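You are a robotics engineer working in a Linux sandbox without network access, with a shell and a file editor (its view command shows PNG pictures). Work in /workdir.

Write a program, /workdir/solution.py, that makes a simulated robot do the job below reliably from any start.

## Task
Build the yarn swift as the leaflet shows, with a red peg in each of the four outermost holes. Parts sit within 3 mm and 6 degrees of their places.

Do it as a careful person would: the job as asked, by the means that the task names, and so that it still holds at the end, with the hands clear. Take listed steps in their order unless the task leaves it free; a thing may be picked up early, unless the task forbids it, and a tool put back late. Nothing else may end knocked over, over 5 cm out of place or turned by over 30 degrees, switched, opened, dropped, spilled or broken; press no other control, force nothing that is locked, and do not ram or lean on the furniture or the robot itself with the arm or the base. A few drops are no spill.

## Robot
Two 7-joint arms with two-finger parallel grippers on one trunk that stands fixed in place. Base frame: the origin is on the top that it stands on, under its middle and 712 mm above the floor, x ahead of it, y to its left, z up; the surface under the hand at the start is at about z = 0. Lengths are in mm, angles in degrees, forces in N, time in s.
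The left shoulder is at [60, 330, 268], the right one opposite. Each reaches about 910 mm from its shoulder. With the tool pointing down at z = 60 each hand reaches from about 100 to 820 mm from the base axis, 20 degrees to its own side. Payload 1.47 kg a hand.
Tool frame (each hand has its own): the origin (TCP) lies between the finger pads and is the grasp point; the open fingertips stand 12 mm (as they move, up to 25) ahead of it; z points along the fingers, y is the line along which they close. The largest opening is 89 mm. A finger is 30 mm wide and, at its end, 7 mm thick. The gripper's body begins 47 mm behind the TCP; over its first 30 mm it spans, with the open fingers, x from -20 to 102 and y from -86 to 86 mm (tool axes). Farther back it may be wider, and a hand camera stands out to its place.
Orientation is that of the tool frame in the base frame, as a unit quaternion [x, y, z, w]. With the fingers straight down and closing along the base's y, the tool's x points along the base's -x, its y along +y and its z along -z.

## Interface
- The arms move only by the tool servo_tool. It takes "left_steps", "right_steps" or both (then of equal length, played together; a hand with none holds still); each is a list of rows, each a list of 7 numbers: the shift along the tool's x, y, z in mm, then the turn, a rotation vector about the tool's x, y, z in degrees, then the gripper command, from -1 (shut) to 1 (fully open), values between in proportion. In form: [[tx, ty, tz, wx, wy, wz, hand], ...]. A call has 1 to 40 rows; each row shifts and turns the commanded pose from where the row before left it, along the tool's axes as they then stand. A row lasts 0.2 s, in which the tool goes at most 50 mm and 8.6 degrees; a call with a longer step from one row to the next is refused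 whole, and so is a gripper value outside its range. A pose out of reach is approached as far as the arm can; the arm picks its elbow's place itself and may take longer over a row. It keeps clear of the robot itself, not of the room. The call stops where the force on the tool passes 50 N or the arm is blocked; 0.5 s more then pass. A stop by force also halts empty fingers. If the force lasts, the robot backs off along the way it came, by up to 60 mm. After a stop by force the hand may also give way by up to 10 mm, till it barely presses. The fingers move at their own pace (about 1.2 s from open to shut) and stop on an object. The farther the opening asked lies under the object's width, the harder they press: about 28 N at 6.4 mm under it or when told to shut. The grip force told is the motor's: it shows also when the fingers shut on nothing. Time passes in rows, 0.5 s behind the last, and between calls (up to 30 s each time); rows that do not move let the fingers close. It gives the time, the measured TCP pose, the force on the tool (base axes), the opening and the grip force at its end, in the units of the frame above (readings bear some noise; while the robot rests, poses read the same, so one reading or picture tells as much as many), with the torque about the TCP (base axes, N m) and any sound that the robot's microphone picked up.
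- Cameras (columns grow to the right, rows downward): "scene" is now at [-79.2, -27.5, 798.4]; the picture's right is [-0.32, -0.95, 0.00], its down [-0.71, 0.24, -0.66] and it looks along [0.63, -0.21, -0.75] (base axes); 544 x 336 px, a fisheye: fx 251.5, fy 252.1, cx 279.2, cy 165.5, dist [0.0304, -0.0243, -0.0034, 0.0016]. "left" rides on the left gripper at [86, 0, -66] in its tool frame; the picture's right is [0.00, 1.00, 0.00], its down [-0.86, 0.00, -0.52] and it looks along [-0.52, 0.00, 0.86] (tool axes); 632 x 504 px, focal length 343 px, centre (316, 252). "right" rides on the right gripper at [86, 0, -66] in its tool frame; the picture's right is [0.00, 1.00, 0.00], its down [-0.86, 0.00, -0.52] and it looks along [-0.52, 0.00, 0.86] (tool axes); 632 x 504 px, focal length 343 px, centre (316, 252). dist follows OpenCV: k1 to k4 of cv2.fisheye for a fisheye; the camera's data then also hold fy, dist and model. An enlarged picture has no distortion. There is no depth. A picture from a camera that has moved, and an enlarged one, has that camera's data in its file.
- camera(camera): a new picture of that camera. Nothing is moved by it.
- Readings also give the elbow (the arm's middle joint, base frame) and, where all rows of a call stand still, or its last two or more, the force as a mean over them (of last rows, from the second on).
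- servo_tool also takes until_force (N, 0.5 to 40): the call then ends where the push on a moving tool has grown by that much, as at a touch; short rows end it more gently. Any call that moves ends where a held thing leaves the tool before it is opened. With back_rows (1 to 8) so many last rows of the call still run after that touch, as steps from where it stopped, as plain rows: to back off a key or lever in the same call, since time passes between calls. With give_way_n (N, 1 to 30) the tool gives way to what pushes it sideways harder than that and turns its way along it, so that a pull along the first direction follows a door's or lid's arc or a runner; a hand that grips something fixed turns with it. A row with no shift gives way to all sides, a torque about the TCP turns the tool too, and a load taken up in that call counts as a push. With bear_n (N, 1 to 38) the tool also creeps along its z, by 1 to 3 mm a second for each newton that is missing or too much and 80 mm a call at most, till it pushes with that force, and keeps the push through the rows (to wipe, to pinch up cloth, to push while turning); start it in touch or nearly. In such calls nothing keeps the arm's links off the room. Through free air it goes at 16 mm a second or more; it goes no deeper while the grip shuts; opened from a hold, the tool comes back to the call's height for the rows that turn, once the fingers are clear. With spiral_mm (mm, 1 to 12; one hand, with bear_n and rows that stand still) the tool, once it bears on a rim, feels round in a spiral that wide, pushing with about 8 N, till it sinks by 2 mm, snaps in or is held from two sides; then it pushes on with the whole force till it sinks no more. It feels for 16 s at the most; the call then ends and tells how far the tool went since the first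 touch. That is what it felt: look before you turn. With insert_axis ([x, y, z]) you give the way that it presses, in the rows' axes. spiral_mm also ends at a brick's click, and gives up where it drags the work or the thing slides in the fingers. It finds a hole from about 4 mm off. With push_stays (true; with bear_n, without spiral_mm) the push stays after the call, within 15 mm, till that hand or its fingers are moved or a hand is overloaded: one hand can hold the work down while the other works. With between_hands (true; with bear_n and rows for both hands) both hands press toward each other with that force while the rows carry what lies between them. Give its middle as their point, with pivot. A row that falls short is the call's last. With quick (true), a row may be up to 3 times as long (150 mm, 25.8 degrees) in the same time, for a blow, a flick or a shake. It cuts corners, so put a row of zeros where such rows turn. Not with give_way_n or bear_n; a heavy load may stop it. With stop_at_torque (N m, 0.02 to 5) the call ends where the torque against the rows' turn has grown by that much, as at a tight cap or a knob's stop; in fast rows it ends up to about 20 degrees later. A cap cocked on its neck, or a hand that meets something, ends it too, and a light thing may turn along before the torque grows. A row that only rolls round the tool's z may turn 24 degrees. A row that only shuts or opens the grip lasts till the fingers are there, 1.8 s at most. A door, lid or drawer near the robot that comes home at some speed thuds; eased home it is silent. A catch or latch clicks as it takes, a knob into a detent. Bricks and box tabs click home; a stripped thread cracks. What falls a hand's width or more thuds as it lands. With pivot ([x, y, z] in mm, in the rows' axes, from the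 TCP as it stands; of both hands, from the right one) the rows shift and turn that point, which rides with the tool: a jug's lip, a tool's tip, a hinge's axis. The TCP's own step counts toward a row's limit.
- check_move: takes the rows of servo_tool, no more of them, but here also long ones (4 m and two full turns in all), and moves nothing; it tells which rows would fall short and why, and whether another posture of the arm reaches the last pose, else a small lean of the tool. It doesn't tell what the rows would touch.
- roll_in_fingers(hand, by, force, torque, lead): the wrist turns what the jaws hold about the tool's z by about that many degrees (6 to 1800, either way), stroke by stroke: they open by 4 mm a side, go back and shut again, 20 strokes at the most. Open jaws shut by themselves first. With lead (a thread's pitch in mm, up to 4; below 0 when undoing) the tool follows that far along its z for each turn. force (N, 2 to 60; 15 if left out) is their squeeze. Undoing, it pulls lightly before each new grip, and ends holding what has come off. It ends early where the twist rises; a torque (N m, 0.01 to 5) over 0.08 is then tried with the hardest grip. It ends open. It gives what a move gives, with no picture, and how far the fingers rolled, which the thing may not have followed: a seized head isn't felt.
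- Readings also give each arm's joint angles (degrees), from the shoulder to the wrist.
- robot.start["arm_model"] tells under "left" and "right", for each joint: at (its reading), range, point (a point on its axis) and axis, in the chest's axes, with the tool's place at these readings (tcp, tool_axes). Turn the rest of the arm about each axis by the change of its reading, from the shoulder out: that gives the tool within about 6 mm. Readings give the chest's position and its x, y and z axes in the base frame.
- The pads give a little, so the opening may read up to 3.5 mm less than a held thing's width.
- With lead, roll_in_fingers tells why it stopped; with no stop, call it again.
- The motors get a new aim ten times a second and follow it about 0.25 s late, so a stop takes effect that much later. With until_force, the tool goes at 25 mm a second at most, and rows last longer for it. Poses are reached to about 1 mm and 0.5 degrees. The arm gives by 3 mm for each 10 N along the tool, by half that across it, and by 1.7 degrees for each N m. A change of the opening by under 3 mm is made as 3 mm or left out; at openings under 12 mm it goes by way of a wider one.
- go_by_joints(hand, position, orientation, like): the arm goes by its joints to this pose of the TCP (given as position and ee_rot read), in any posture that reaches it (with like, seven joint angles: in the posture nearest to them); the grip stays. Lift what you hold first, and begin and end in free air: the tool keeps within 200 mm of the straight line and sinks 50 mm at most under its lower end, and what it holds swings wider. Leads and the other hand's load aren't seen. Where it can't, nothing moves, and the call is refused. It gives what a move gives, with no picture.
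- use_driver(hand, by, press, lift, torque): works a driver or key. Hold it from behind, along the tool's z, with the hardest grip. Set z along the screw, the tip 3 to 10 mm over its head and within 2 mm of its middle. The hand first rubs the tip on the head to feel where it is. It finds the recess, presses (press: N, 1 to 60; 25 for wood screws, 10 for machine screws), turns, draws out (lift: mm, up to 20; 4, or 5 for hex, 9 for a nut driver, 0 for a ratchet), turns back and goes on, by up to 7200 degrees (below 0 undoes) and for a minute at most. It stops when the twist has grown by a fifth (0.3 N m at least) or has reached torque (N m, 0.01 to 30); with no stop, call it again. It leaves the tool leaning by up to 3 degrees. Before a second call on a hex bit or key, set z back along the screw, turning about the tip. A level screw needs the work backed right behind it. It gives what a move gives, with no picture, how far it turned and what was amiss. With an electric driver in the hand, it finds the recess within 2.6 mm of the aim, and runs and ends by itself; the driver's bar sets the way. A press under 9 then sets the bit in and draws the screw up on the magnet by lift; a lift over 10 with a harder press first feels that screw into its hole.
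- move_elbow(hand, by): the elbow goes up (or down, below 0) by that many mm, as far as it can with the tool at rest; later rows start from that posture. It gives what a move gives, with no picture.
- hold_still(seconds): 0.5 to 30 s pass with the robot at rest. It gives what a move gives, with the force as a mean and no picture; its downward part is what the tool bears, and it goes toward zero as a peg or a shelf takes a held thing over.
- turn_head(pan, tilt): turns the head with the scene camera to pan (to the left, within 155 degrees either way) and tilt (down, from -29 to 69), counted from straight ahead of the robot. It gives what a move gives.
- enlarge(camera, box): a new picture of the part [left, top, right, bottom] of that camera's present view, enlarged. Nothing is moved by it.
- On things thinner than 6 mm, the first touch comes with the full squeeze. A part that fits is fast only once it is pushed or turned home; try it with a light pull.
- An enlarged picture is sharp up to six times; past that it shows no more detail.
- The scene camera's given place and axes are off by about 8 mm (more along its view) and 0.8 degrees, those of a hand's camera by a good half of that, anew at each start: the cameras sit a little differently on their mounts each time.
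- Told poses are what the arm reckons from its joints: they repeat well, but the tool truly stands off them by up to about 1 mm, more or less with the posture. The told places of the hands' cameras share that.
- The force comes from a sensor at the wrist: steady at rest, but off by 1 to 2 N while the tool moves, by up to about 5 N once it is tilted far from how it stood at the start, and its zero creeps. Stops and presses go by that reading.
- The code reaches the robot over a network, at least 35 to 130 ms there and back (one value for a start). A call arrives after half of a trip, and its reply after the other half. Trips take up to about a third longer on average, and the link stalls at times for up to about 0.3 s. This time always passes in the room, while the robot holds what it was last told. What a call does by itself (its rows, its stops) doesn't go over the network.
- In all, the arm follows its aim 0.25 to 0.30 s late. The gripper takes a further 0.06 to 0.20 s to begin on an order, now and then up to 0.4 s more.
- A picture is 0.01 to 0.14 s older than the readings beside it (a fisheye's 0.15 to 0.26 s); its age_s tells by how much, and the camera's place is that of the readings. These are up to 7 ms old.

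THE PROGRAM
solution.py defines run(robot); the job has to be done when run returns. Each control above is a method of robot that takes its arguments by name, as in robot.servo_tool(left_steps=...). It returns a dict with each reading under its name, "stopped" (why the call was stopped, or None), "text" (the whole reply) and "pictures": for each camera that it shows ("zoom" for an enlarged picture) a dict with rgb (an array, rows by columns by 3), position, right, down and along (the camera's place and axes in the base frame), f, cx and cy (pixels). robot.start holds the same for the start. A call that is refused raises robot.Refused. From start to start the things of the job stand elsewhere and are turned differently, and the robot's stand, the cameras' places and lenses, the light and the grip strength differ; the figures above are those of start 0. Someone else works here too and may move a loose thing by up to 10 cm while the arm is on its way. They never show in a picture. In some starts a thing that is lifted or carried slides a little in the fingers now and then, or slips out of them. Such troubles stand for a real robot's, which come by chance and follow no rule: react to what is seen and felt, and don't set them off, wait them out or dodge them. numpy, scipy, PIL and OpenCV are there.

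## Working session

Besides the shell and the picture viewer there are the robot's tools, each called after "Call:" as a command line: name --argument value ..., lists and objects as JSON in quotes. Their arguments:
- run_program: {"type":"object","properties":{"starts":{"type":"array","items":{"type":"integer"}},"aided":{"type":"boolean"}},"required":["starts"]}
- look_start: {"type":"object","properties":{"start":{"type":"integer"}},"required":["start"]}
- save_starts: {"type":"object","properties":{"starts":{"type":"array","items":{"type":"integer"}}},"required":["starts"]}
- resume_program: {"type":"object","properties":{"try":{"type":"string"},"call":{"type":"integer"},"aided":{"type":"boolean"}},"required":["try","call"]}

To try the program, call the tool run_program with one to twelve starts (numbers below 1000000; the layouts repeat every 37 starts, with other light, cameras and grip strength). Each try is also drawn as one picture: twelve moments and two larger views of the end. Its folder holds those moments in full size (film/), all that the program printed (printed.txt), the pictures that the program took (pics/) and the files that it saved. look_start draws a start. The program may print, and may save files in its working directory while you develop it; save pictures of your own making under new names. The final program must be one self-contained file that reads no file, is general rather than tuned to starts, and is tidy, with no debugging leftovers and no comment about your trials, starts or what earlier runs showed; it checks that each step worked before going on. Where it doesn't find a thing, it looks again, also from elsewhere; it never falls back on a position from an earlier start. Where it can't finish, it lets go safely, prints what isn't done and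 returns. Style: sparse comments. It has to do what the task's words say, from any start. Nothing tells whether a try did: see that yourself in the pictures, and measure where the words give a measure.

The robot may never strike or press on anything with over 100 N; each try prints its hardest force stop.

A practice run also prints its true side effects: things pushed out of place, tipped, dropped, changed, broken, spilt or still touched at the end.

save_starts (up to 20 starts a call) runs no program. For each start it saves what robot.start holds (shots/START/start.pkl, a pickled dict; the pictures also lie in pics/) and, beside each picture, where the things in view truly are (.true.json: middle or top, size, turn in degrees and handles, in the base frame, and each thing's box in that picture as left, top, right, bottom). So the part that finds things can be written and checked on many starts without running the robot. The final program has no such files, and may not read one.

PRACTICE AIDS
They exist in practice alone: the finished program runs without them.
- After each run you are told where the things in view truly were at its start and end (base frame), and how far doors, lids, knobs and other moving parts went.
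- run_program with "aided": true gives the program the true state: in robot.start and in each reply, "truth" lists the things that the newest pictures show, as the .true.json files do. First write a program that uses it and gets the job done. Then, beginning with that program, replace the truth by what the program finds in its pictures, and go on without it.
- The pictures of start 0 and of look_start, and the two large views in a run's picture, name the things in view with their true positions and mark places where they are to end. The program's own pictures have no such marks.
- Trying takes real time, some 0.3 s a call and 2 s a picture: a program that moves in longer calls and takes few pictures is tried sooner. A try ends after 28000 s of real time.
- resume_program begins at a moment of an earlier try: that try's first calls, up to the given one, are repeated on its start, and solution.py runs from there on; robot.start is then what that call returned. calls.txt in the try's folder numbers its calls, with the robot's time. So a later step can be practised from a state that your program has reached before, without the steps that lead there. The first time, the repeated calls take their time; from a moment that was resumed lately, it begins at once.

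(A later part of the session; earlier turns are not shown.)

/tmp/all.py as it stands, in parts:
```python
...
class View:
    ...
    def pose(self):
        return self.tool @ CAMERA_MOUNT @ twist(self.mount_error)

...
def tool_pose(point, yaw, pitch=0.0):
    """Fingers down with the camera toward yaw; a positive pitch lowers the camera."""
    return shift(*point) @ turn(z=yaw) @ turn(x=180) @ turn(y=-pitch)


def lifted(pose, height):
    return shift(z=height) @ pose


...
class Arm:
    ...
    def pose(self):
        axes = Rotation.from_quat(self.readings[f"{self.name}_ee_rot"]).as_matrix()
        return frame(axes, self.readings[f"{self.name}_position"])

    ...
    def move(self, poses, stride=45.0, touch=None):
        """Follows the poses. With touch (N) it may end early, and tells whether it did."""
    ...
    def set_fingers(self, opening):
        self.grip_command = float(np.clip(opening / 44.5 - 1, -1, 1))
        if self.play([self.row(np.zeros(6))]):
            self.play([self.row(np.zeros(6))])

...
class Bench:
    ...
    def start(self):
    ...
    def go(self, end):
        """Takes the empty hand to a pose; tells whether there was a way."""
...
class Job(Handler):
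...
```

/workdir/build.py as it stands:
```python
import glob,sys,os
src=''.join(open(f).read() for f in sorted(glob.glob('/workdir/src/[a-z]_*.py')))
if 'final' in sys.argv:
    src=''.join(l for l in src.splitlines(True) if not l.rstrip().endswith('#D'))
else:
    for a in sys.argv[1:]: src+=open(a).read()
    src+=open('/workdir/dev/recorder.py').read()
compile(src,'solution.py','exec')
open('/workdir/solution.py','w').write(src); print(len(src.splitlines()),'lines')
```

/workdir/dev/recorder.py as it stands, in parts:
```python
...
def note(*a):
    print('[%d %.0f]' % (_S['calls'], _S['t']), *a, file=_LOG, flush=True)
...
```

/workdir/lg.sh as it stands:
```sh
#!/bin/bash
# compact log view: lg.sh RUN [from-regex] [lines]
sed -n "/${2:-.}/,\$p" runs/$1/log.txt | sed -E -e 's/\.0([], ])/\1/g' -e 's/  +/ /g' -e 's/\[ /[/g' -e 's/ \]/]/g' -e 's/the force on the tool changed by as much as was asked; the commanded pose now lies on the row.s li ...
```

View /workdir/pics/a.png

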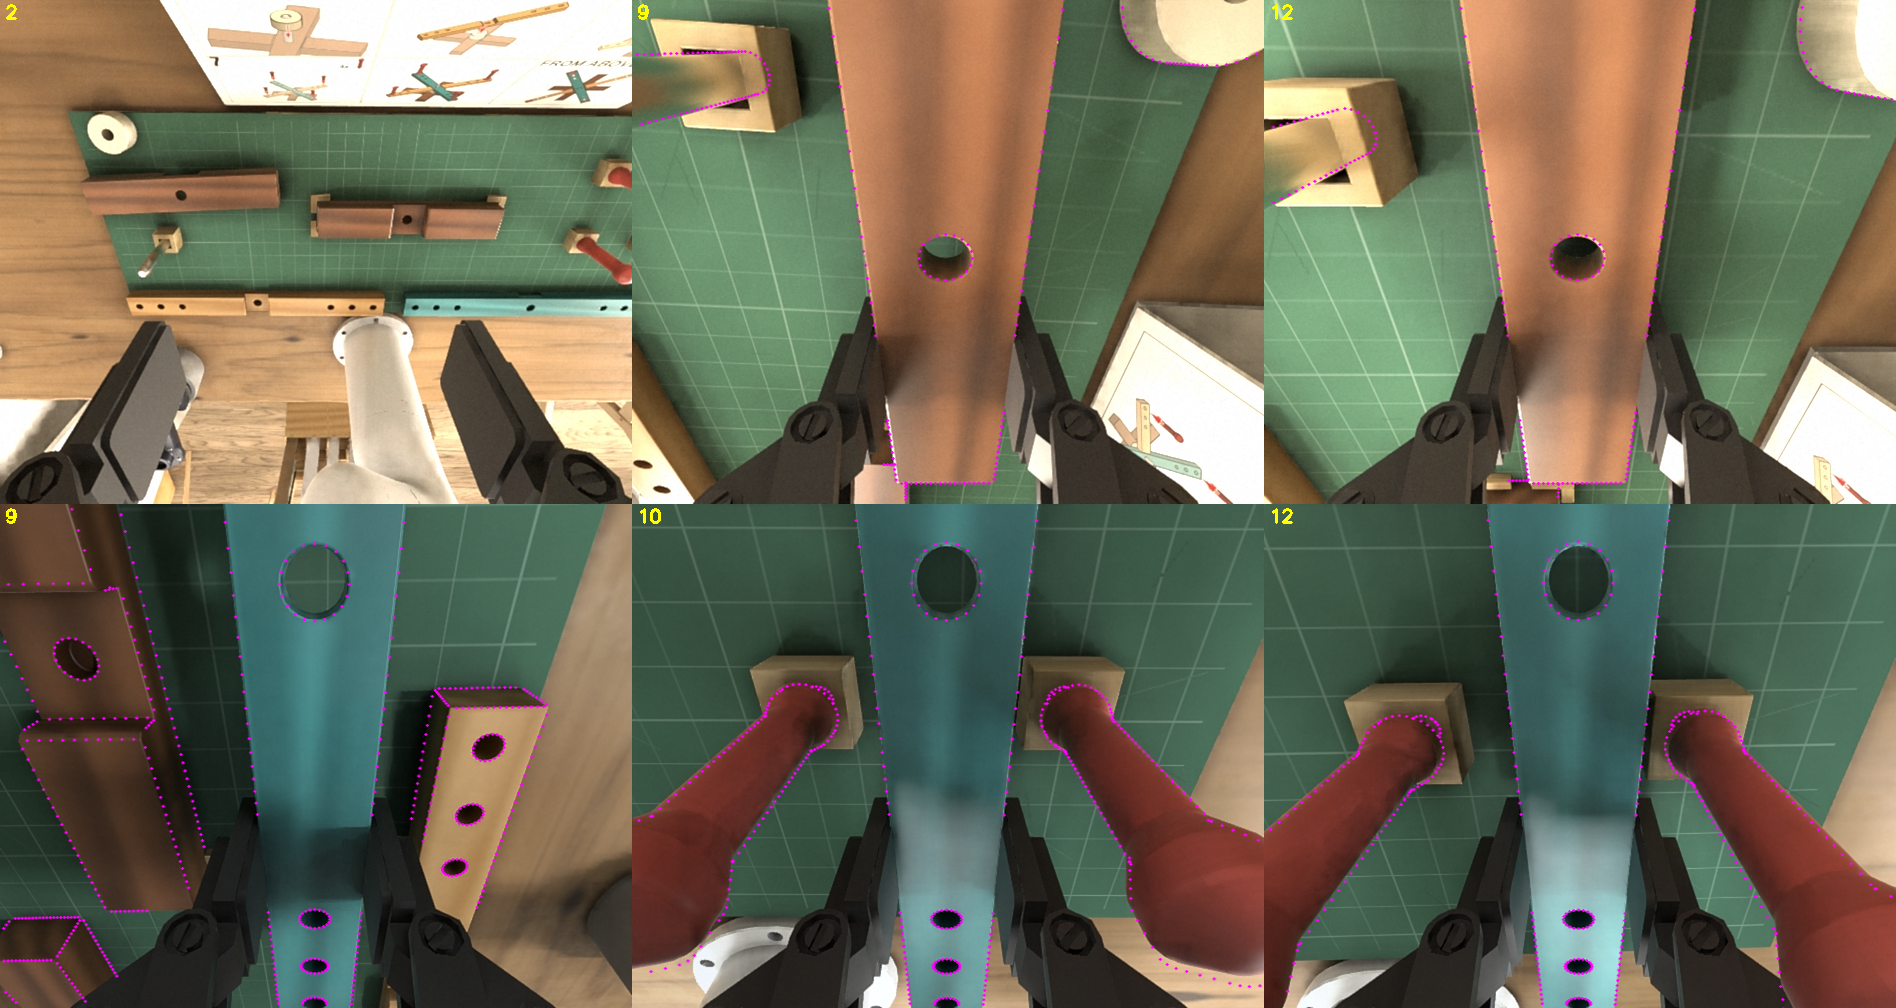

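```bash
cd /workdir && cat > dev/x_hand.py <<'E'

def run(robot):
    j = Job(robot); j.start(); arm = j.arm
    arm.set_fingers(16); j.go(tool_pose((255, -120, 150), 90)); arm.move([tool_pose((255, -120, 56), 90)], stride=10)
    def probe(x, y):
        a = tool_pose((255 - y, -50 - x, 56), 90)
        arm.move([a], stride=8, touch=3)
        s = arm.move([lifted(a, -23)], stride=1.5, touch=2)
        z = arm.pose[2, 3]
        arm.move([a], stride=10)
        return '%3.0f' % (94 - z) if s else '  .'
    for x in (115, 100, 85, 70, 55, 42, 30):
        note('x %4d' % x, *[probe(x, y) for y in (-40, -25, 0, 25, 40, 55, 70)])
    arm.move([tool_pose((185, -80, 140), 90), tool_pose((255, -20, 140), 90), tool_pose((255, -20, 56), 90)], stride=10)
    for x in (-30, -42):
        note('x %4d' % x, *[probe(x, y) for y in (0, 25, 40, 55)])
E
python build.py dev/x_hand.py
```

```text
1675 lines
```

Call:
run_program --starts '[5]' --aided true

```text
start 5: the program ran to its end; ended at 535 s after 204 calls; force stops 0; side effects: none; picture: runs/017_start5/film.png
truly, at the start (base frame, mm): swift cross foot middle [351.0, -316.0, 18.0], turned -87.0 degrees; swift spindle middle [255.0, -50.0, 50.0], turned -90.0 degrees; swift collar middle [336.0, -27.0, 17.0], turned 8.0 degrees; plain swift arm middle [129.0, -62.0, 15.0], turned 83.0 degrees; teal swift arm middle [149.0, -589.0, 15.0], turned 73.0 degrees; swift peg middle [255.0, -580.0, 53.0], turned -90.0 degrees; swift peg middle [255.0, -665.0, 53.0], turned -90.0 degrees; swift peg middle [345.0, -580.0, 53.0], turned -90.0 degrees; swift peg middle [345.0, -665.0, 53.0], turned -90.0 degrees; felt pen middle [613.0, -64.0, 298.0], turned -100.0 degrees; felt pen middle [612.0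, -80.0, 302.0], turned -99.0 degrees; felt pen middle [612.0, -95.0, 302.0], turned 50.0 degrees; felt pen middle [612.0, -124.0, 298.0], turned 56.0 degrees; jute pouch middle [635.0, -93.0, 310.0], turned -90.0 degrees; felt pen middle [629.0, -113.0, 295.0], turned -165.0 degrees; sealed crayon case middle [625.0, 137.0, 422.0], turned -90.0 degrees
truly, at the end (base frame, mm): swift cross foot middle [351.0, -316.0, 18.0], turned -87.0 degrees; swift spindle middle [255.0, -50.0, 50.0], turned -90.0 degrees; swift collar middle [336.0, -27.0, 17.0], turned 8.0 degrees; plain swift arm middle [129.0, -62.0, 15.0], turned 83.0 degrees; teal swift arm middle [149.0, -589.0, 15.0], turned 73.0 degrees; swift peg middle [255.0, -580.0, 53.0], turned -90.0 degrees; swift peg middle [345.0, -580.0, 53.0], turned -90.0 degrees; swift peg middle [345.0, -665.0, 53.0], turned -90.0 degrees; paper towel roll middle [590.0, 433.0, 302.0], turned 90.0 degrees; sealed crayon case middle [625.0, 137.0, 422.0], turned -90.0 degrees; swift bottom foot middle [285.0, -350.0, 18.0], turned -90.0 degrees; swift project board middle [265.0, -350.0, 14.0], turned -90.0 degrees; left socket flap middle [578.0, 400.0, 4.0], turned to -0.0 degrees (shut 0.0, open 95.0)
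truly, parts that move: left socket flap turns from 0 (shut) to 95 (open) degrees: -0 at the start, -0 to -0 on the way, -0 at the end
```

```bash
cd /workdir && grep -E "\] x " runs/017_start5/log.txt;  W=200 ./lg.sh 016_start13 "^.81 " 400 | grep -E "locate (cross|plain|bottom).*\] (0\.[6-9]|0.5[5-9])|align|lowered|servo|shut|check|board" | head -10
```

```text
[53 128] x  115   .   .   .   .   .   .   .
[74 187] x  100   .   .   .   .   .   .   .
[95 244] x   85   .   .   .   .   .   .   .
[116 302] x   70   .   .   .   .   .   .   .
[137 361] x   55   .   .   .   .   .   .   .
[158 418] x   42   .   .   .   .   .   .   .
[179 465] x   30  47  47  46  46  46   .   .
[192 502] x  -30   .   .   .   .
[204 534] x  -42   .   .   .   .
[81 132] locate cross foot [24 25] 0.97 [0.13 -0.24 -0.21 0.08 -0.21 -0.01] TRUE [315 -75 18] yaw 90 tilt 0 err [-0. -0.1 0.4]
[83 136] shut 40 40 [-0.43 0.35 0.46 0.26 -0.03 -0.21]
[85 138] locate cross foot [26] 0.82 [-0.28 -0.25 -0.25 -0.11 0.01 -0.09] TRUE [314 -75 48] yaw 90 tilt 0 err [0.2 0.2 -0.]
[87 141] .servo_tool r9 LEFT THE TOOL [251.4 -272.2 85.8] [0.1 0.2 0.2] 12.8
[103 160] board 0.66 [0.13 -0.03 0. 0. 0. 0.02]
[103 160] locate bottom foot [27 28 29 30] 0.65 [-0.14 -0.06 -0.11 0.12 0. -0.07] 
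[103 160] locate cross foot [27 28 29 30] 0.60 [-3.7 1.12 3.89 1.85 -0.63 3.45] TRUE [242 -159 18] yaw 63 tilt 180 err [-0.6 0.6 -0.1]
[103 160] locate cross foot [27 28 29 30] 0.70 [-3.57 1.19 3.97 1.74 -0.89 3.43] TRUE [242 -159 18] yaw 63 tilt 180 err [-0.5 0.7 -0.]
[103 160] locate plain arm [27 28 29 30] 0.55 [0.16 0.5 -0.45 -0.54 0.66 0.38] TRUE [150 -155 15] yaw -90 tilt 0 err [-0.2 0.7 -0.4]
[103 160] locate plain arm [27 28 29 30] 0.56 [0.13 -0.21 -0.35 -0.01 1.18 0.21] TRUE [150 -155 15] yaw -90 tilt 0 err [-0.2 0.6 -0.4]
```

```bash
cd /workdir && ls && wc -l src/*.py dev/*.py
```

```text
build.py
dev
ev.sh
lg.sh
mont.py
pics
runs
shots
solution.py
src
start0
tab.py
  126 src/a_geometry.py
  165 src/b_shapes.py
  174 src/c_vision.py
  173 src/d_search.py
  158 src/e_arm.py
  345 src/f_bench.py
  309 src/g_handle.py
  138 src/h_job.py
   13 src/z_run.py
   26 dev/cal1.py
   39 dev/col.py
   43 dev/common.py
   24 dev/dim.py
   42 dev/dim2.py
   71 dev/mini.py
   20 dev/o1.py
   58 dev/recorder.py
    5 dev/show.py
   11 dev/t_cal.py
   32 dev/t_search.py
   10 dev/v.py
   16 dev/x_hand.py
   26 dev/x_rub.py
 2024 total
```

```bash
cd /workdir && cat src/a_geometry.py src/b_shapes.py
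```

```text
"""Builds the yarn swift: cross foot, spindle, collar, plain arm, teal arm, four pegs.

Poses are 4x4 matrices in the base frame; lengths are in mm, angles in degrees.
"""
import itertools
from collections import namedtuple
from contextlib import suppress
from functools import cached_property

import cv2
import numpy as np
from scipy.spatial.transform import Rotation


# ---------------------------------------------------------------- geometry

def frame(axes, origin):
    T = np.eye(4)
    T[:3, :3], T[:3, 3] = axes, origin
    return T


def shift(x=0.0, y=0.0, z=0.0):
    return frame(np.eye(3), (x, y, z))


def turn(x=0.0, y=0.0, z=0.0):
    return twist((0, 0, 0, x, y, z))


def twist(v):
    return frame(cv2.Rodrigues(np.radians(np.array(v[3:6], float)))[0], v[:3])


def untwist(T):
    return np.r_[T[:3, 3], Rotation.from_matrix(T[:3, :3]).as_rotvec(degrees=True)]


def inv(T):
    return frame(T[:3, :3].T, -T[:3, :3].T @ T[:3, 3])


def apply(T, points):
    return np.asarray(points) @ np.swapaxes(T[..., :3, :3], -1, -2) + (
        T[:3, 3] if T.ndim == 2 else T[..., None, :3, 3])


def norm(v):
    return np.sqrt(np.einsum("...i,...i->...", v, v))


def unit(v):
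    return v / np.maximum(norm(v), 1e-9)[..., None]


def wrap(angle, period=360.0):
    return (angle + period / 2) % period - period / 2


def heading(v):
    return np.degrees(np.arctan2(v[1], v[0]))


def angle(a, b):
    return np.degrees(np.arccos(np.clip(np.dot(a, b), -1, 1)))


def spread(low, high, pitch):
    n = max(1, int(round(abs(high - low) / pitch)))
    return low + (high - low) * (np.arange(n) + 0.5) / n


UP = np.array([0.0, 0.0, 1.0])


class Solid:
    """A box, or a cylinder along its z."""

    def __init__(self, pose, half, is_round=False):
        self.pose, self.half, self.is_round = pose, np.array(half, float), is_round

    def moved(self, T):
        return Solid(T @ self.pose, self.half, self.is_round)

    def distance(self, points):
        q = np.abs(apply(inv(self.pose), points))
        if self.is_round:
            q = np.stack([norm(q[..., :2]), q[..., 2]], -1) - self.half[1:]
        else:
            q = q - self.half
        return norm(np.maximum(q, 0)) + np.minimum(q.max(-1), 0)

    def hides(self, points, eye, grow=0.0):
        to_local = inv(self.pose)
        e = apply(to_local, eye)
        d = apply(to_local, points) - e + 1e-7
        half = self.half + grow
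        a, b = (-half - e) / d, (half - e) / d
        near, far = np.minimum(a, b), np.maximum(a, b)
        if self.is_round:
            dd = norm(d[..., :2]) ** 2
            mid = -(d[..., :2] @ e[:2]) / dd
            root = mid ** 2 - (e[:2] @ e[:2] - half[0] ** 2) / dd
            root = np.sign(root) * np.sqrt(np.abs(root))
            near[..., :2], far[..., :2] = (mid - root)[..., None], (mid + root)[..., None]
        return np.maximum(near.max(-1), 0) < np.minimum(far.min(-1), 1)


def box(x, y, z):
    low, high = np.array([x, y, z], float).T
    return Solid(shift(*(low + high) / 2), np.abs(high - low) / 2)


def post(x, y, radius, z):
    return Solid(shift(x, y, (z[0] + z[1]) / 2), (radius, radius, abs(z[1] - z[0]) / 2), True)


def surface(solid, pitch):
    """Points all over a solid, its edges included."""
    axes = [np.linspace(-h, h, int(np.ceil(2 * h / pitch)) + 1) for h in solid.half]
    grid = np.stack(np.meshgrid(*axes), -1).reshape(-1, 3)
    grid = grid[(np.abs(grid) > solid.half - 1e-6).any(1)]
    if solid.is_round:
        grid[:, :2] = unit(grid[:, :2]) * np.abs(grid[:, :2]).max(1)[:, None]
    return apply(solid.pose, grid)


# ---------------------------------------------------------------- the kit

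X, Y, Z = np.eye(3)


def line_edge(a, b, first, second, pitch=4.0):
    """Samples of an edge: point, tangent and the normals of its two faces."""
    a, b = np.array(a, float), np.array(b, float)
    length = norm(b - a)
    return [(a + (b - a) * s / length, unit(b - a), first, second)
            for s in spread(1, length - 1, pitch)]


def ring_edge(centre, radius, normal, count=20):
    return [(centre + radius * (np.cos(a) * X + np.sin(a) * Y), np.cos(a) * Y - np.sin(a) * X,
             normal, normal) for a in np.arange(count) * 2 * np.pi / count]


def facing(edges, eye):
    sight = unit(eye - edges[:, 0])
    return np.einsum("nki,ni->nk", edges[:, 2:], sight)


class Shape:
    is_round, bright, axis = False, False, X

    @cached_property
    def body(self):
        return np.vstack([surface(solid, 10) for solid in self.solids])


class Bar(Shape):
    """A bar along x with a half lap in its middle, open to +z (lap=1) or -z (lap=-1)."""

    def __init__(self, colour, size, lap, bore, peg_holes=()):
        self.colour, self.half, self.lap = colour, np.array(size) / 2, lap
        l, w, h = self.half
        gap, bevel = w + 0.4, 2.0
        top = lap * Z
        self.solids = [box((-l, -gap), (-w, w), (-h, h)), box((gap, l), (-w, w), (-h, h)),
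                       box((-gap - 1, gap + 1), (-w, w), (0, -lap * h))]
        edges = []
        for s in (-1, 1):
            edges += line_edge((-l, s * w, -lap * h), (l, s * w, -lap * h), s * Y, -top)
            edges += line_edge((-gap, s * w, 0), (gap, s * w, 0), s * Y, top)
            edges += line_edge((s * gap, -w, 0), (s * gap, w, 0), top, top)
            x = s * (gap + bevel)
            edges += line_edge((x, -w, lap * h), (x, w, lap * h), top, top)
            for t in (-1, 1):
                edges += line_edge((x, t * w, lap * h), (s * l, t * w, lap * h), t * Y, top)
                edges += line_edge((s * l, -w, t * h), (s * l, w, t * h), s * X, t * Z, 2)
                edges += line_edge((s * l, t * w, -h), (s * l, t * w, h), s * X, t * Y, 2)
                edges += line_edge((s * gap, t * w, 0), (s * gap, t * w, lap * (h - bevel)),
                                   -s * X, t * Y, 2)
        self.probes = np.array([e for e in edges if abs(e[0][0]) > gap + bevel][::4])
        self.core = np.outer(np.linspace(-0.85, 0.85, 6) * l, X)
        self.rests = [(np.eye(4), h)] * 3 + [(turn(x=90), w)]
        holes = [(0 * Z, bore / 2, top), (-h * top, bore / 2, -top)]
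        holes += [(s * x * X + t * h * Z, 5.3, t * Z)
                  for x in peg_holes for s in (-1, 1) for t in (-1, 1)]
        for hole in holes:
            edges += ring_edge(*hole)
        self.edges = np.array(edges)
        self.holes = np.array([(centre, normal) for centre, _, normal in holes])

    def outline(self, eye):
        edges = self.edges[facing(self.edges, eye).max(1) > 0.05]
        hidden = np.any([s.hides(edges[:, 0], eye, -0.6) for s in self.solids], 0)
        return edges[~hidden, 0], edges[~hidden, 1]


class Turned(Shape):
    """A turned part along z, given by its profile of (radius, z) from the bottom up."""

    is_round, axis = True, Z

    def __init__(self, colour, profile, solids, bore=0.0):
        self.colour, self.profile, self.solids = colour, np.array(profile, float), solids
        r, z = self.profile.T
        self.half = np.array([r.max(), r.max(), z.max()])
        closed = np.vstack([(0, z[0]), self.profile, (0, z[-1])])
        along = unit(np.diff(closed, axis=0))
        normals = along[:, ::-1] * (1, -1)
        rims = []
        for (radius, height), below, above in zip(self.profile, normals, normals[1:]):
            for point, tangent, _, _ in ring_edge(height * Z, radius, Z, int(12 + 2 * radius)):
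                out = unit(point * (1, 1, 0))
                rims.append((point, tangent, below[0] * out + below[1] * Z,
                             above[0] * out + above[1] * Z))
        holes = [(z[0] * Z, -Z), (z[-1] * Z, Z)] if bore else []
        for centre, normal in holes:
            rims += ring_edge(centre, bore / 2, normal)
        self.holes = np.array(holes).reshape(-1, 2, 3)
        self.edges = np.array(rims)
        self.flanks = np.array([(*(a + (b - a) * s / norm(b - a)), *normal)
                                for a, b, normal in zip(self.profile, self.profile[1:], normals[1:])
                                for s in spread(0, norm(b - a), 2.0) if normal[0] > 0.1])
        facets = [apply(turn(z=a), [(radius, 0, height), Z, (0.966, 0.259, 0), (0.966, -0.259, 0)])
                  for radius, height, _, _ in self.flanks[1::4] for a in range(0, 360, 30)]
        ends = self.edges[np.abs(self.edges[:, 0, 2]) > 0.85 * z.max()]
        self.probes = np.vstack([facets, ends[::2]])
        self.core = (np.array([e[0] for e in ring_edge(0 * Z, 14, Z, 6)]) if bore
                     else np.outer(np.linspace(-0.85, 0.85, 6) * z.max(), Z))
        self.rests = [(np.eye(4), z.max()), (turn(y=90), r.max())]

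    def outline(self, eye):
        faces = facing(self.edges, eye)
        sharp = np.einsum("ni,ni->n", self.edges[:, 2], self.edges[:, 3])
        crease = (sharp < 0.6) | (sharp > 0.9999)
        rims = self.edges[(faces.max(1) > 0) & ((faces.min(1) < 0) | crease)]
        r, z, nr, nz = self.flanks.T
        cosine = (r - nz * (eye[2] - z) / nr) / max(norm(eye[:2]), 1e-6)
        seen = np.abs(cosine) < 1
        points, tangents = [rims[:, 0]], [rims[:, 1]]
        for side in (-1, 1):
            a = np.arctan2(eye[1], eye[0]) + side * np.arccos(np.clip(cosine, -1, 1))
            points.append(np.stack([r * np.cos(a), r * np.sin(a), z], 1)[seen])
            tangents.append(np.stack([-nz * np.cos(a), -nz * np.sin(a), nr], 1)[seen])
        points, tangents = np.vstack(points), np.vstack(tangents)
        ray = points[:, None] + unit(eye - points)[:, None] * np.arange(1.5, 100, 2)[:, None]
        limit = np.interp(ray[..., 2], self.profile[:, 1], self.profile[:, 0], -1, -1)
        free = (norm(ray[..., :2]) > limit - 0.2).all(1)
        return points[free], tangents[free]


class Lines(Shape):
    """Fixed edges, or painted lines if bright."""

    def __init__(self, edges, bright=False):
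        self.edges, self.bright = np.array(edges), bright

    def outline(self, eye):
        edges = self.edges[facing(self.edges, eye).max(1) > 0.05]
        return edges[:, 0], edges[:, 1]


def rectangle(x, y, half_x, half_y, z, pitch):
    corners = [(x + a * half_x, y + b * half_y, z) for a, b in ((1, 1), (1, -1), (-1, -1), (-1, 1))]
    return [e for i in range(4) for e in line_edge(corners[i - 1], corners[i], Z, Z, pitch)]


PEG_HOLES = (105, 135, 165)
BOTTOM_FOOT = Bar("brown", (220, 40, 24), 1, 13.3)
CROSS_FOOT = Bar("brown", (220, 40, 24), -1, 13.3)
PLAIN_ARM = Bar("beech", (360, 32, 18), 1, 13.4, PEG_HOLES)
TEAL_ARM = Bar("teal", (360, 32, 18), -1, 13.4, PEG_HOLES)
COLLAR = Turned("cream", [(19, -11), (20, -10), (20, 10), (19, 11)],
                [post(0, 0, 20, (-11, 11))], bore=13)
SPINDLE = Turned("steel", [(4.1, -44), (6, -41), (6, 34.3), (3.8, 44)], [post(0, 0, 6, (-44, 44))])
PEG = Turned("red", [(3.5, -46), (4.95, -43.5), (4.95, -31), (10, -31), (10, -26.5), (7.5, -17),
                     (7.5, 26), (11, 34.5), (10.7, 41), (4.2, 46)],
             [post(0, 0, 5, (-46, -31)), post(0, 0, 10, (-31, -22)), post(0, 0, 7.5, (-22, 30)),
              post(0, 0, 11, (30, 46))])

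MAT_TOP = 6.0
MAT_EDGE = Lines(rectangle(0, 0, 140, 380, MAT_TOP, 6))
MAT_GRID = Lines([((x + d, y, MAT_TOP), X, Z, Z) for x in range(-120, 120, 20)
                  for y in range(-360, 361, 20) for d in (7, 13)] +
                 [((x, y + d, MAT_TOP), Y, Z, Z) for x in range(-120, 121, 20)
                  for y in range(-360, 360, 20) for d in (7, 13)], bright=True)
JIG = shift(20, 0, 18) @ turn(z=90)
SPINDLE_STAND = shift(-10, 300, 50)
PEG_STANDS = [shift(x, y, 53) for y in (-230, -315) for x in (-10, 80)]
```

```bash
cd /workdir && cat src/c_vision.py src/d_search.py
```

```text
# ---------------------------------------------------------------- measuring in pictures

RANDOM = np.random.default_rng(0)
CAMERA_MOUNT = shift(86.4, 0, -66) @ turn(y=-31.15) @ turn(z=90)


def finger_reach(opening):
    """How far the fingertips stand ahead of the TCP."""
    return np.sqrt(55.0 ** 2 - (opening / 2 - 9) ** 2) - 30


def finger_solids(opening):
    tip, y = finger_reach(opening), opening / 2
    solids = []
    for s in (-1, 1):
        solids += [box((-15, 15), (s * y, s * (y + 6.5)), (tip - 42, tip)),
                   box((-9, 9), (s * (y + 5), s * (y + 14)), (tip - 40, tip - 7)),
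                   box((-14, 14), (s * (y + 1), s * (y + 19)), (-47, tip - 37))]
    return solids


def log_tones(rgb):
    """Per pixel log(R/G), log(B/G) and log(G)."""
    r, g, b = cv2.split(np.log(rgb + 8))
    return cv2.merge([r - g, b - g, g])


class View:
    """A hand camera's picture. All views share the array that holds the camera's mount error."""

    def __init__(self, picture, mount_error, tcp, opening):
        self.rgb = np.asarray(picture["rgb"], np.uint8)
        self.mount_error, self.opening = mount_error, opening
        axes = np.column_stack([picture[k] for k in ("right", "down", "along")])
        self.tool = frame(Rotation.from_matrix(axes @ CAMERA_MOUNT[:3, :3].T).as_matrix(), tcp)
        self.f = picture["f"]
        self.centre = np.array([picture["cx"], picture["cy"]]) - 0.5
        self.size = np.array(self.rgb.shape[1::-1])

    @property
    def pose(self):
        return self.tool @ CAMERA_MOUNT @ twist(self.mount_error)

    @cached_property
    def smooth(self):
        return cv2.GaussianBlur(self.rgb.astype(np.float32), (0, 0), 0.7)

    @cached_property
    def tones(self):
        return log_tones(self.smooth)

    def project(self, points):
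        q = apply(inv(self.pose), points)
        return q[..., :2] / np.maximum(q[..., 2:], 1.0) * self.f + self.centre

    def inside(self, pixels, border=3):
        return ((pixels > border) & (pixels < self.size - 1 - border)).all(-1)

    def sees(self, points, others=()):
        seen = self.inside(self.project(points))
        eye, tool = self.pose[:3, 3], self.tool
        for solid in finger_solids(self.opening):
            seen[seen] = ~solid.moved(tool).hides(points[seen], eye, 1.0)
        for solid in others:
            seen[seen] = ~solid.hides(points[seen], eye, -0.5)
        return seen

    def outline(self, shape, pose, others=()):
        """A shape's visible edge points, their pixels, their normals, and which run lengthwise."""
        points, tangents = shape.outline(apply(inv(pose), self.pose[:3, 3]))
        seen = self.sees(apply(pose, points), others)
        points, tangents = points[seen], tangents[seen]
        pixels = self.project(apply(pose, points))
        along = unit(self.project(apply(pose, points + 0.1 * tangents)) - pixels)
        return points, pixels, along[:, ::-1] * (1, -1), np.abs(tangents @ shape.axis) > 0.99

    def scale(self, points):
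        """Pixels per mm."""
        return self.f / norm(points - self.pose[:3, 3])

    def edges_across(self, pixels, normals, reach, bright=False):
        """The best edges within reach along each normal: their offsets and merits from 0 to 1."""
        if not len(pixels):
            return np.zeros((2, 0, 4))
        limit = min(np.ceil(reach.max()), 90) + 2.5
        steps = np.arange(-limit, limit + 0.1, 0.5)
        sideways = normals[:, ::-1] * (1, -1)
        lanes = np.array([
            cv2.remap(self.smooth, np.float32((pixels + side * sideways)[:, None]
                                              + steps[:, None] * normals[:, None]),
                      None, cv2.INTER_CUBIC, borderMode=cv2.BORDER_REPLICATE)
            for side in (-1.5, 0, 1.5)])
        profile = lanes.mean(0)
        if bright:
            grey = profile.sum(2)
            strength = grey[:, 4:-4] - np.maximum(grey[:, :-8], grey[:, 8:]) * 0.6 \
                - np.minimum(grey[:, :-8], grey[:, 8:]) * 0.4
        else:
            strength = norm(profile[:, 5:-3] - profile[:, 3:-5])
        steps = steps[5:-5]
        a, b, c = strength[:, :-2], strength[:, 1:-1], strength[:, 2:]
        askew = norm(lanes[0] - lanes[2])[:, 5:-5]
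        merit = b ** 2 / (b ** 2 + (0.7 * askew) ** 2 + 4 * np.abs(b) + 25)
        merit *= (b >= a) & (b > c) & (b > 2) & (np.abs(steps) <= reach[:, None])
        best = np.arange(len(pixels))[:, None], np.argsort(-merit, 1)[:, :4]
        a, b, c = a[best], b[best], c[best]
        fine = 0.25 * (a - c) / np.minimum(a - 2 * b + c, -1e-6)
        return steps[best[1]] + np.clip(fine, -0.5, 0.5), merit[best]


def adjust(layout, sigma, reaches):
    """The parameters x that bring most model edges onto edges in the pictures.

    layout(x) lists (view, shape, pose, solids that may hide it); sigma is the spread expected
    of each parameter, 0 for a fixed one; each round looks for edges within its reach in mm.
    """
    free = np.flatnonzero(sigma)
    x, sigma = np.zeros(len(sigma)), np.array(sigma, float)[free]
    for reach in reaches:
        samples, edges = [], []
        for view, shape, pose, others in layout(x):
            points, pixels, normals, _ = view.outline(shape, pose, others)
            scale = view.scale(apply(pose, points))
            samples.append((points, normals))
            edges.append((*view.edges_across(pixels, normals, reach * scale + 2, shape.bright),
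                          scale))
        offsets, merits, scale = map(np.concatenate, zip(*edges))

        def across(at):
            return np.concatenate([(view.project(apply(pose, points)) * normals).sum(1) for
                                   (view, _, pose, _), (points, normals) in zip(layout(at), samples)])

        J = (np.stack([across(x + 0.01 * np.eye(len(x))[i]) for i in free]) - across(x)).T / 0.01
        steps = RANDOM.normal(0, sigma * reach / reaches[0], (60 if reach > 1.5 else 1, len(free)))
        steps[0] = 0
        for blur in np.geomspace(reach / 3, max(0.1, reach / 20), 7):
            width = 0.5 + blur * scale
            misses = (offsets - (steps @ J.T)[..., None]) / width[:, None]
            pull = merits * np.exp(-0.5 * np.minimum(misses ** 2, 30))
            targets = offsets[np.arange(len(J)), pull.argmax(-1)]
            weights = 0.3 * pull.max(-1) / width ** 2
            normal = (J.T * weights[:, None]) @ J + np.diag(sigma ** -2)
            wanted = (weights * targets) @ J - x[free] / sigma ** 2
            steps = np.linalg.solve(normal, wanted[..., None])[..., 0]
        x[free] += steps[np.argmax(pull.max(-1).sum(1) - 0.5 * norm((x[free] + steps) / sigma) ** 2)]
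    layout(x)
    return x


def support(sights):
    """From 0 to 1: how far the pictures bear out the edges, both lengthwise and across."""
    hits, counts = np.zeros(2), np.zeros(2)
    for view, shape, pose, others in sights:
        points, pixels, normals, lengthwise = view.outline(shape, pose, others)
        slack = 0.7 + 0.3 * view.scale(apply(pose, points))
        merits = view.edges_across(pixels, normals, slack, shape.bright)[1][:, 0]
        hits += np.bincount(lengthwise, np.clip(merits * 4 - 0.7, 0, 1), 2)
        counts += np.bincount(lengthwise, minlength=2)
    overall = hits.sum() / (counts.sum() + 10)
    return float(np.min((hits + 15 * overall) / (counts + 15)))


def fit(items, views, pivot, sigma, reaches=(6, 3, 1, 1)):
    """Moves items (shape, pose, solids that may hide it) as one. Returns support and motion."""
    def motion(x):
        return pivot @ twist(x) @ inv(pivot)

    def layout(x):
        return [(view, shape, motion(x) @ pose, others)
                for view in views for shape, pose, others in items]

    x = adjust(layout, sigma, reaches)
    return support(layout(x)), motion(x)


# ---------------------------------------------------------------- finding things

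# log(R/G) and log(B/G) relative to the mat's: their middle, their spread, their slant.
COLOURS = {"mat": ((0.0, 0.0), (0.11, 0.07), 0.0),
           "teal": ((-0.07, 0.18), (0.28, 0.09), 0.0),
           "red": ((1.05, 0.12), (0.26, 0.25), 0.0),
           "brown": ((0.62, -0.02), (0.11, 0.19), 0.7),
           "beech": ((0.55, -0.19), (0.13, 0.16), 0.2),
           "cream": ((0.35, 0.04), (0.10, 0.12), 0.0),
           "steel": ((0.30, 0.10), (0.18, 0.15), 0.0)}


class Evidence:
    """Where a view shows one colour, and up to what height each pixel is hidden."""

    def __init__(self, view, colour, tint, others=(), ignored=()):
        self.view = view
        middle, width, slant = COLOURS[colour]
        a, b, light = cv2.split(view.tones - np.float32(tint + (*middle, 0)))
        burnt = view.smooth > 248
        a, b = a * ~(burnt[..., 0] & (a < 0)), b * ~(burnt[..., 1] & (b > 0))
        distance = ((a + slant * b) / width[0]) ** 2 + (b / width[1]) ** 2
        if colour not in ("cream", "steel", "beech"):
            distance[burnt[..., 0] & (view.smooth[..., 1] > 200)] = 9
        darkest = -0.3 if colour in ("cream", "steel") else -1.2
        self.like = np.clip((light - darkest) * 4 + 1, 0, 1) / (1 + distance ** 3)
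        self.cover = np.full(a.shape, -np.inf, np.float32)
        fingers = [s.moved(view.tool) for s in finger_solids(view.opening)]
        layers = [(s.pose[2, 3], s) for s in others] + [(1e4, s) for s in (*ignored, *fingers)]
        to_camera = inv(view.pose)
        for height, solid in sorted(layers, key=lambda layer: layer[0]):
            points = surface(solid, max(solid.half.min(), solid.half.max() / 6))
            points = points[apply(to_camera, points)[:, 2] > 10]
            if len(points):
                hull = cv2.convexHull(view.project(points).astype(np.int32))
                cv2.fillConvexPoly(self.cover, hull, float(height))

    @cached_property
    def near_edge(self):
        change = cv2.morphologyEx(self.view.tones, cv2.MORPH_GRADIENT, np.ones((4, 4)))
        strong = (contrast(change) > 0.7).astype(np.uint8)
        reach = 22 * self.view.f / self.view.pose[2, 3]
        return cv2.blur(self.like, (5, 5)) * (cv2.distanceTransform(1 - strong, cv2.DIST_L2, 3) < reach)

    def pixels(self, points):
        """The indices of the points' pixels, and which of the points can be seen."""
        pixels = self.view.project(points)
        seen = self.view.inside(pixels, 0)
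        u, v = np.moveaxis((pixels * seen[..., None] + 0.5).astype(int), -1, 0)
        return (v, u), seen & (self.cover[v, u] < points[..., 2])


def contrast(change):
    size = norm(change * np.float32([10, 10, 5])) ** 2
    return size / (1 + size)


def match(shape, poses, evidence, gap=2.0):
    """From 0 to 1 for each pose: how well the pictures show the shape's outline and holes."""
    axes, origins = poses[:, :3, :3], poses[:, :3, 3]
    sums = np.zeros((4, len(poses)))

    def placed(i, points):
        return np.einsum("nij,nj->ni", axes[i], points)

    def faces(eyes, points, normals):
        return eyes @ normals.T - (points * normals).sum(1)

    points, tangents, first, second = np.moveaxis(shape.probes, 1, 0)
    for e in evidence:
        tones = e.view.tones
        eyes = np.einsum("nji,nj->ni", axes, e.view.pose[:3, 3] - origins)
        i, k = np.nonzero(faces(eyes, points, first) * faces(eyes, points, second) < 0)
        out = unit(np.cross(tangents[k], eyes[i] - points[k]))
        out = placed(i, out * gap * np.sign((out * (first + second)[k]).sum(1))[:, None])
        at = placed(i, points[k]) + origins[i]
        (inner, seen), (outer, seen_too) = e.pixels(at - out), e.pixels(at + out)
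        seen &= seen_too
        step = np.maximum(contrast(tones[inner] - tones[outer]) * (1 - 0.25 * e.like[outer]), 0)
        sums[0] += np.bincount(i, seen * e.like[inner] * step, len(poses))
        sums[1] += np.bincount(i, seen, len(poses))
        i, k = np.nonzero(faces(eyes, *np.moveaxis(shape.holes, 1, 0)) > 0.5 * norm(eyes)[:, None])
        at = placed(i, shape.holes[k, 0]) + origins[i]
        hole, seen = e.pixels(at)
        rim = np.min([tones[e.pixels(at + 10 * side * axes[i, :, a])[0]][:, 2]
                      for side in (-1, 1) for a in (0, 1)], 0)
        dark = np.clip((rim - tones[hole][:, 2]) * 3, 0, 1)
        sums[2] += np.bincount(i, seen * dark, len(poses))
        sums[3] += np.bincount(i, seen, len(poses))
    holes = (sums[2] + 0.3) / (sums[3] + 0.5) if len(shape.holes) else 1.0
    return sums[0] / (sums[1] + 0.05 * len(points)) * (0.4 + 0.6 * holes)


def colour_share(points, evidence):
    total, count = 0, 0.3
    for e in evidence:
        pixels, seen = e.pixels(points)
        total, count = total + (e.near_edge[pixels] * seen).sum(-1), count + seen.sum(-1)
    return total / count


def guesses(shape, evidence, low, high, count=60000):
    """Poses between two corners of the table that have the shape's colour along their middle."""
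    poses = []
    for rest, height in shape.rests:
        n = count // len(shape.rests)
        tries = int(np.prod(high - low) / 10 / len(shape.rests)) + n
        raised = RANDOM.uniform(0, 70, tries) * (RANDOM.random(tries) < 0.5)
        centres = np.c_[RANDOM.uniform(low, high, (tries, 2)), height + 4 + raised]
        likely = np.flatnonzero(colour_share(centres[:, None], evidence) > 0.45)
        if len(likely):
            pick = RANDOM.choice(likely, min(n, 100 * len(likely)))
            slope = np.arcsin(np.minimum(raised[pick] / shape.half.max(), 0.8))
            angles = np.c_[RANDOM.uniform(0, 2 * np.pi, len(pick)),
                           slope * RANDOM.integers(-1, 2, len(pick))]
            batch = np.tile(np.eye(4), (len(pick), 1, 1))
            batch[:, :3, :3] = Rotation.from_euler("ZY", angles).as_matrix() @ rest[:3, :3]
            batch[:, :3, 3] = centres[pick]
            share = colour_share(apply(batch, shape.core), evidence)
            poses += list(batch[np.argsort(-np.minimum(share, 0.75), kind="stable")[:n // 10]])
    return np.array(poses).reshape(-1, 4, 4)


def polish(shape, pose, evidence, gaps, count=150):
    """Random search near a pose, ever finer. Returns the score and the pose."""
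    for gap in gaps:
        sigma = np.repeat([gap, min(gap / shape.half.max(), 0.12)], 3) * (1, 1, 0.5, 0.5, 0.5, 1)
        steps = RANDOM.normal(0, 1, (count, 6)) * sigma * RANDOM.choice([0.4, 1, 2], (count, 1))
        steps[0] = 0
        poses = np.tile(pose, (count, 1, 1))
        poses[:, :3, :3] = Rotation.from_rotvec(steps[:, 3:]).as_matrix() @ pose[:3, :3]
        poses[:, :3, 3] += steps[:, :3]
        poses[1::3, :3, 3] += np.outer(RANDOM.normal(0, gap / 25, len(poses[1::3])),
                                       pose[:3, :3] @ shape.core[0])
        sunk = -apply(poses, shape.probes[::3, 0])[..., 2].min(1)
        scores = match(shape, poses, evidence, gap) - 0.02 * np.maximum(sunk - 2, 0)
        pose = poses[scores.argmax()]
    return scores.max(), pose


def search(shape, evidence, low, high):
    """The likeliest poses of a shape between two corners of the table."""
    poses = guesses(shape, evidence, low, high)
    if not len(poses):
        return []
    scores = match(shape, poses, evidence, min(6.0, 0.7 * shape.half.min()))
    marks, found = apply(poses, shape.core), []
    while len(found) < 12 and scores.max() > 0.05:
        best = scores.argmax()
        found.append((0.0, poses[best]))
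        same_way_up = np.abs(poses[:, 2, 2] - poses[best, 2, 2]) < 0.5
        scores[same_way_up & (norm(marks - marks[best]).max(1) < 20)] = 0
    for gaps, keep in (((5, 4, 3), 12), ((4, 3, 3, 2), 6), ((3, 2, 2, 2), 4)):
        found = sorted((polish(shape, pose, evidence, gaps) for _, pose in found[:keep]),
                       key=lambda result: -result[0])
    return [pose for score, pose in found if score > 0.2]


def search_by_top(shape, evidence, low, high):
    """Upright poses of a mirror-bright pin, of which only the top has a colour of its own."""
    x, y = np.meshgrid(*(np.arange(a, b, 2.5) for a, b in zip(low, high)))
    ring = np.array([edge[0] for edge in ring_edge(0 * Z, 9, Z, 8)])
    found = []
    for ground in (0, MAT_TOP, MAT_TOP + 18, MAT_TOP + 24):
        tops = np.c_[x.ravel(), y.ravel(), np.full(x.size, ground + 2 * shape.half[2])]
        tops = tops[colour_share(tops[:, None], evidence) > 0.6]
        if len(tops):
            around = colour_share(tops[:, None] + ring, evidence)
            best = np.argmax(colour_share(tops[:, None], evidence) - around)
            found.append(shift(*tops[best] - shape.half[2] * Z))
    return found
```

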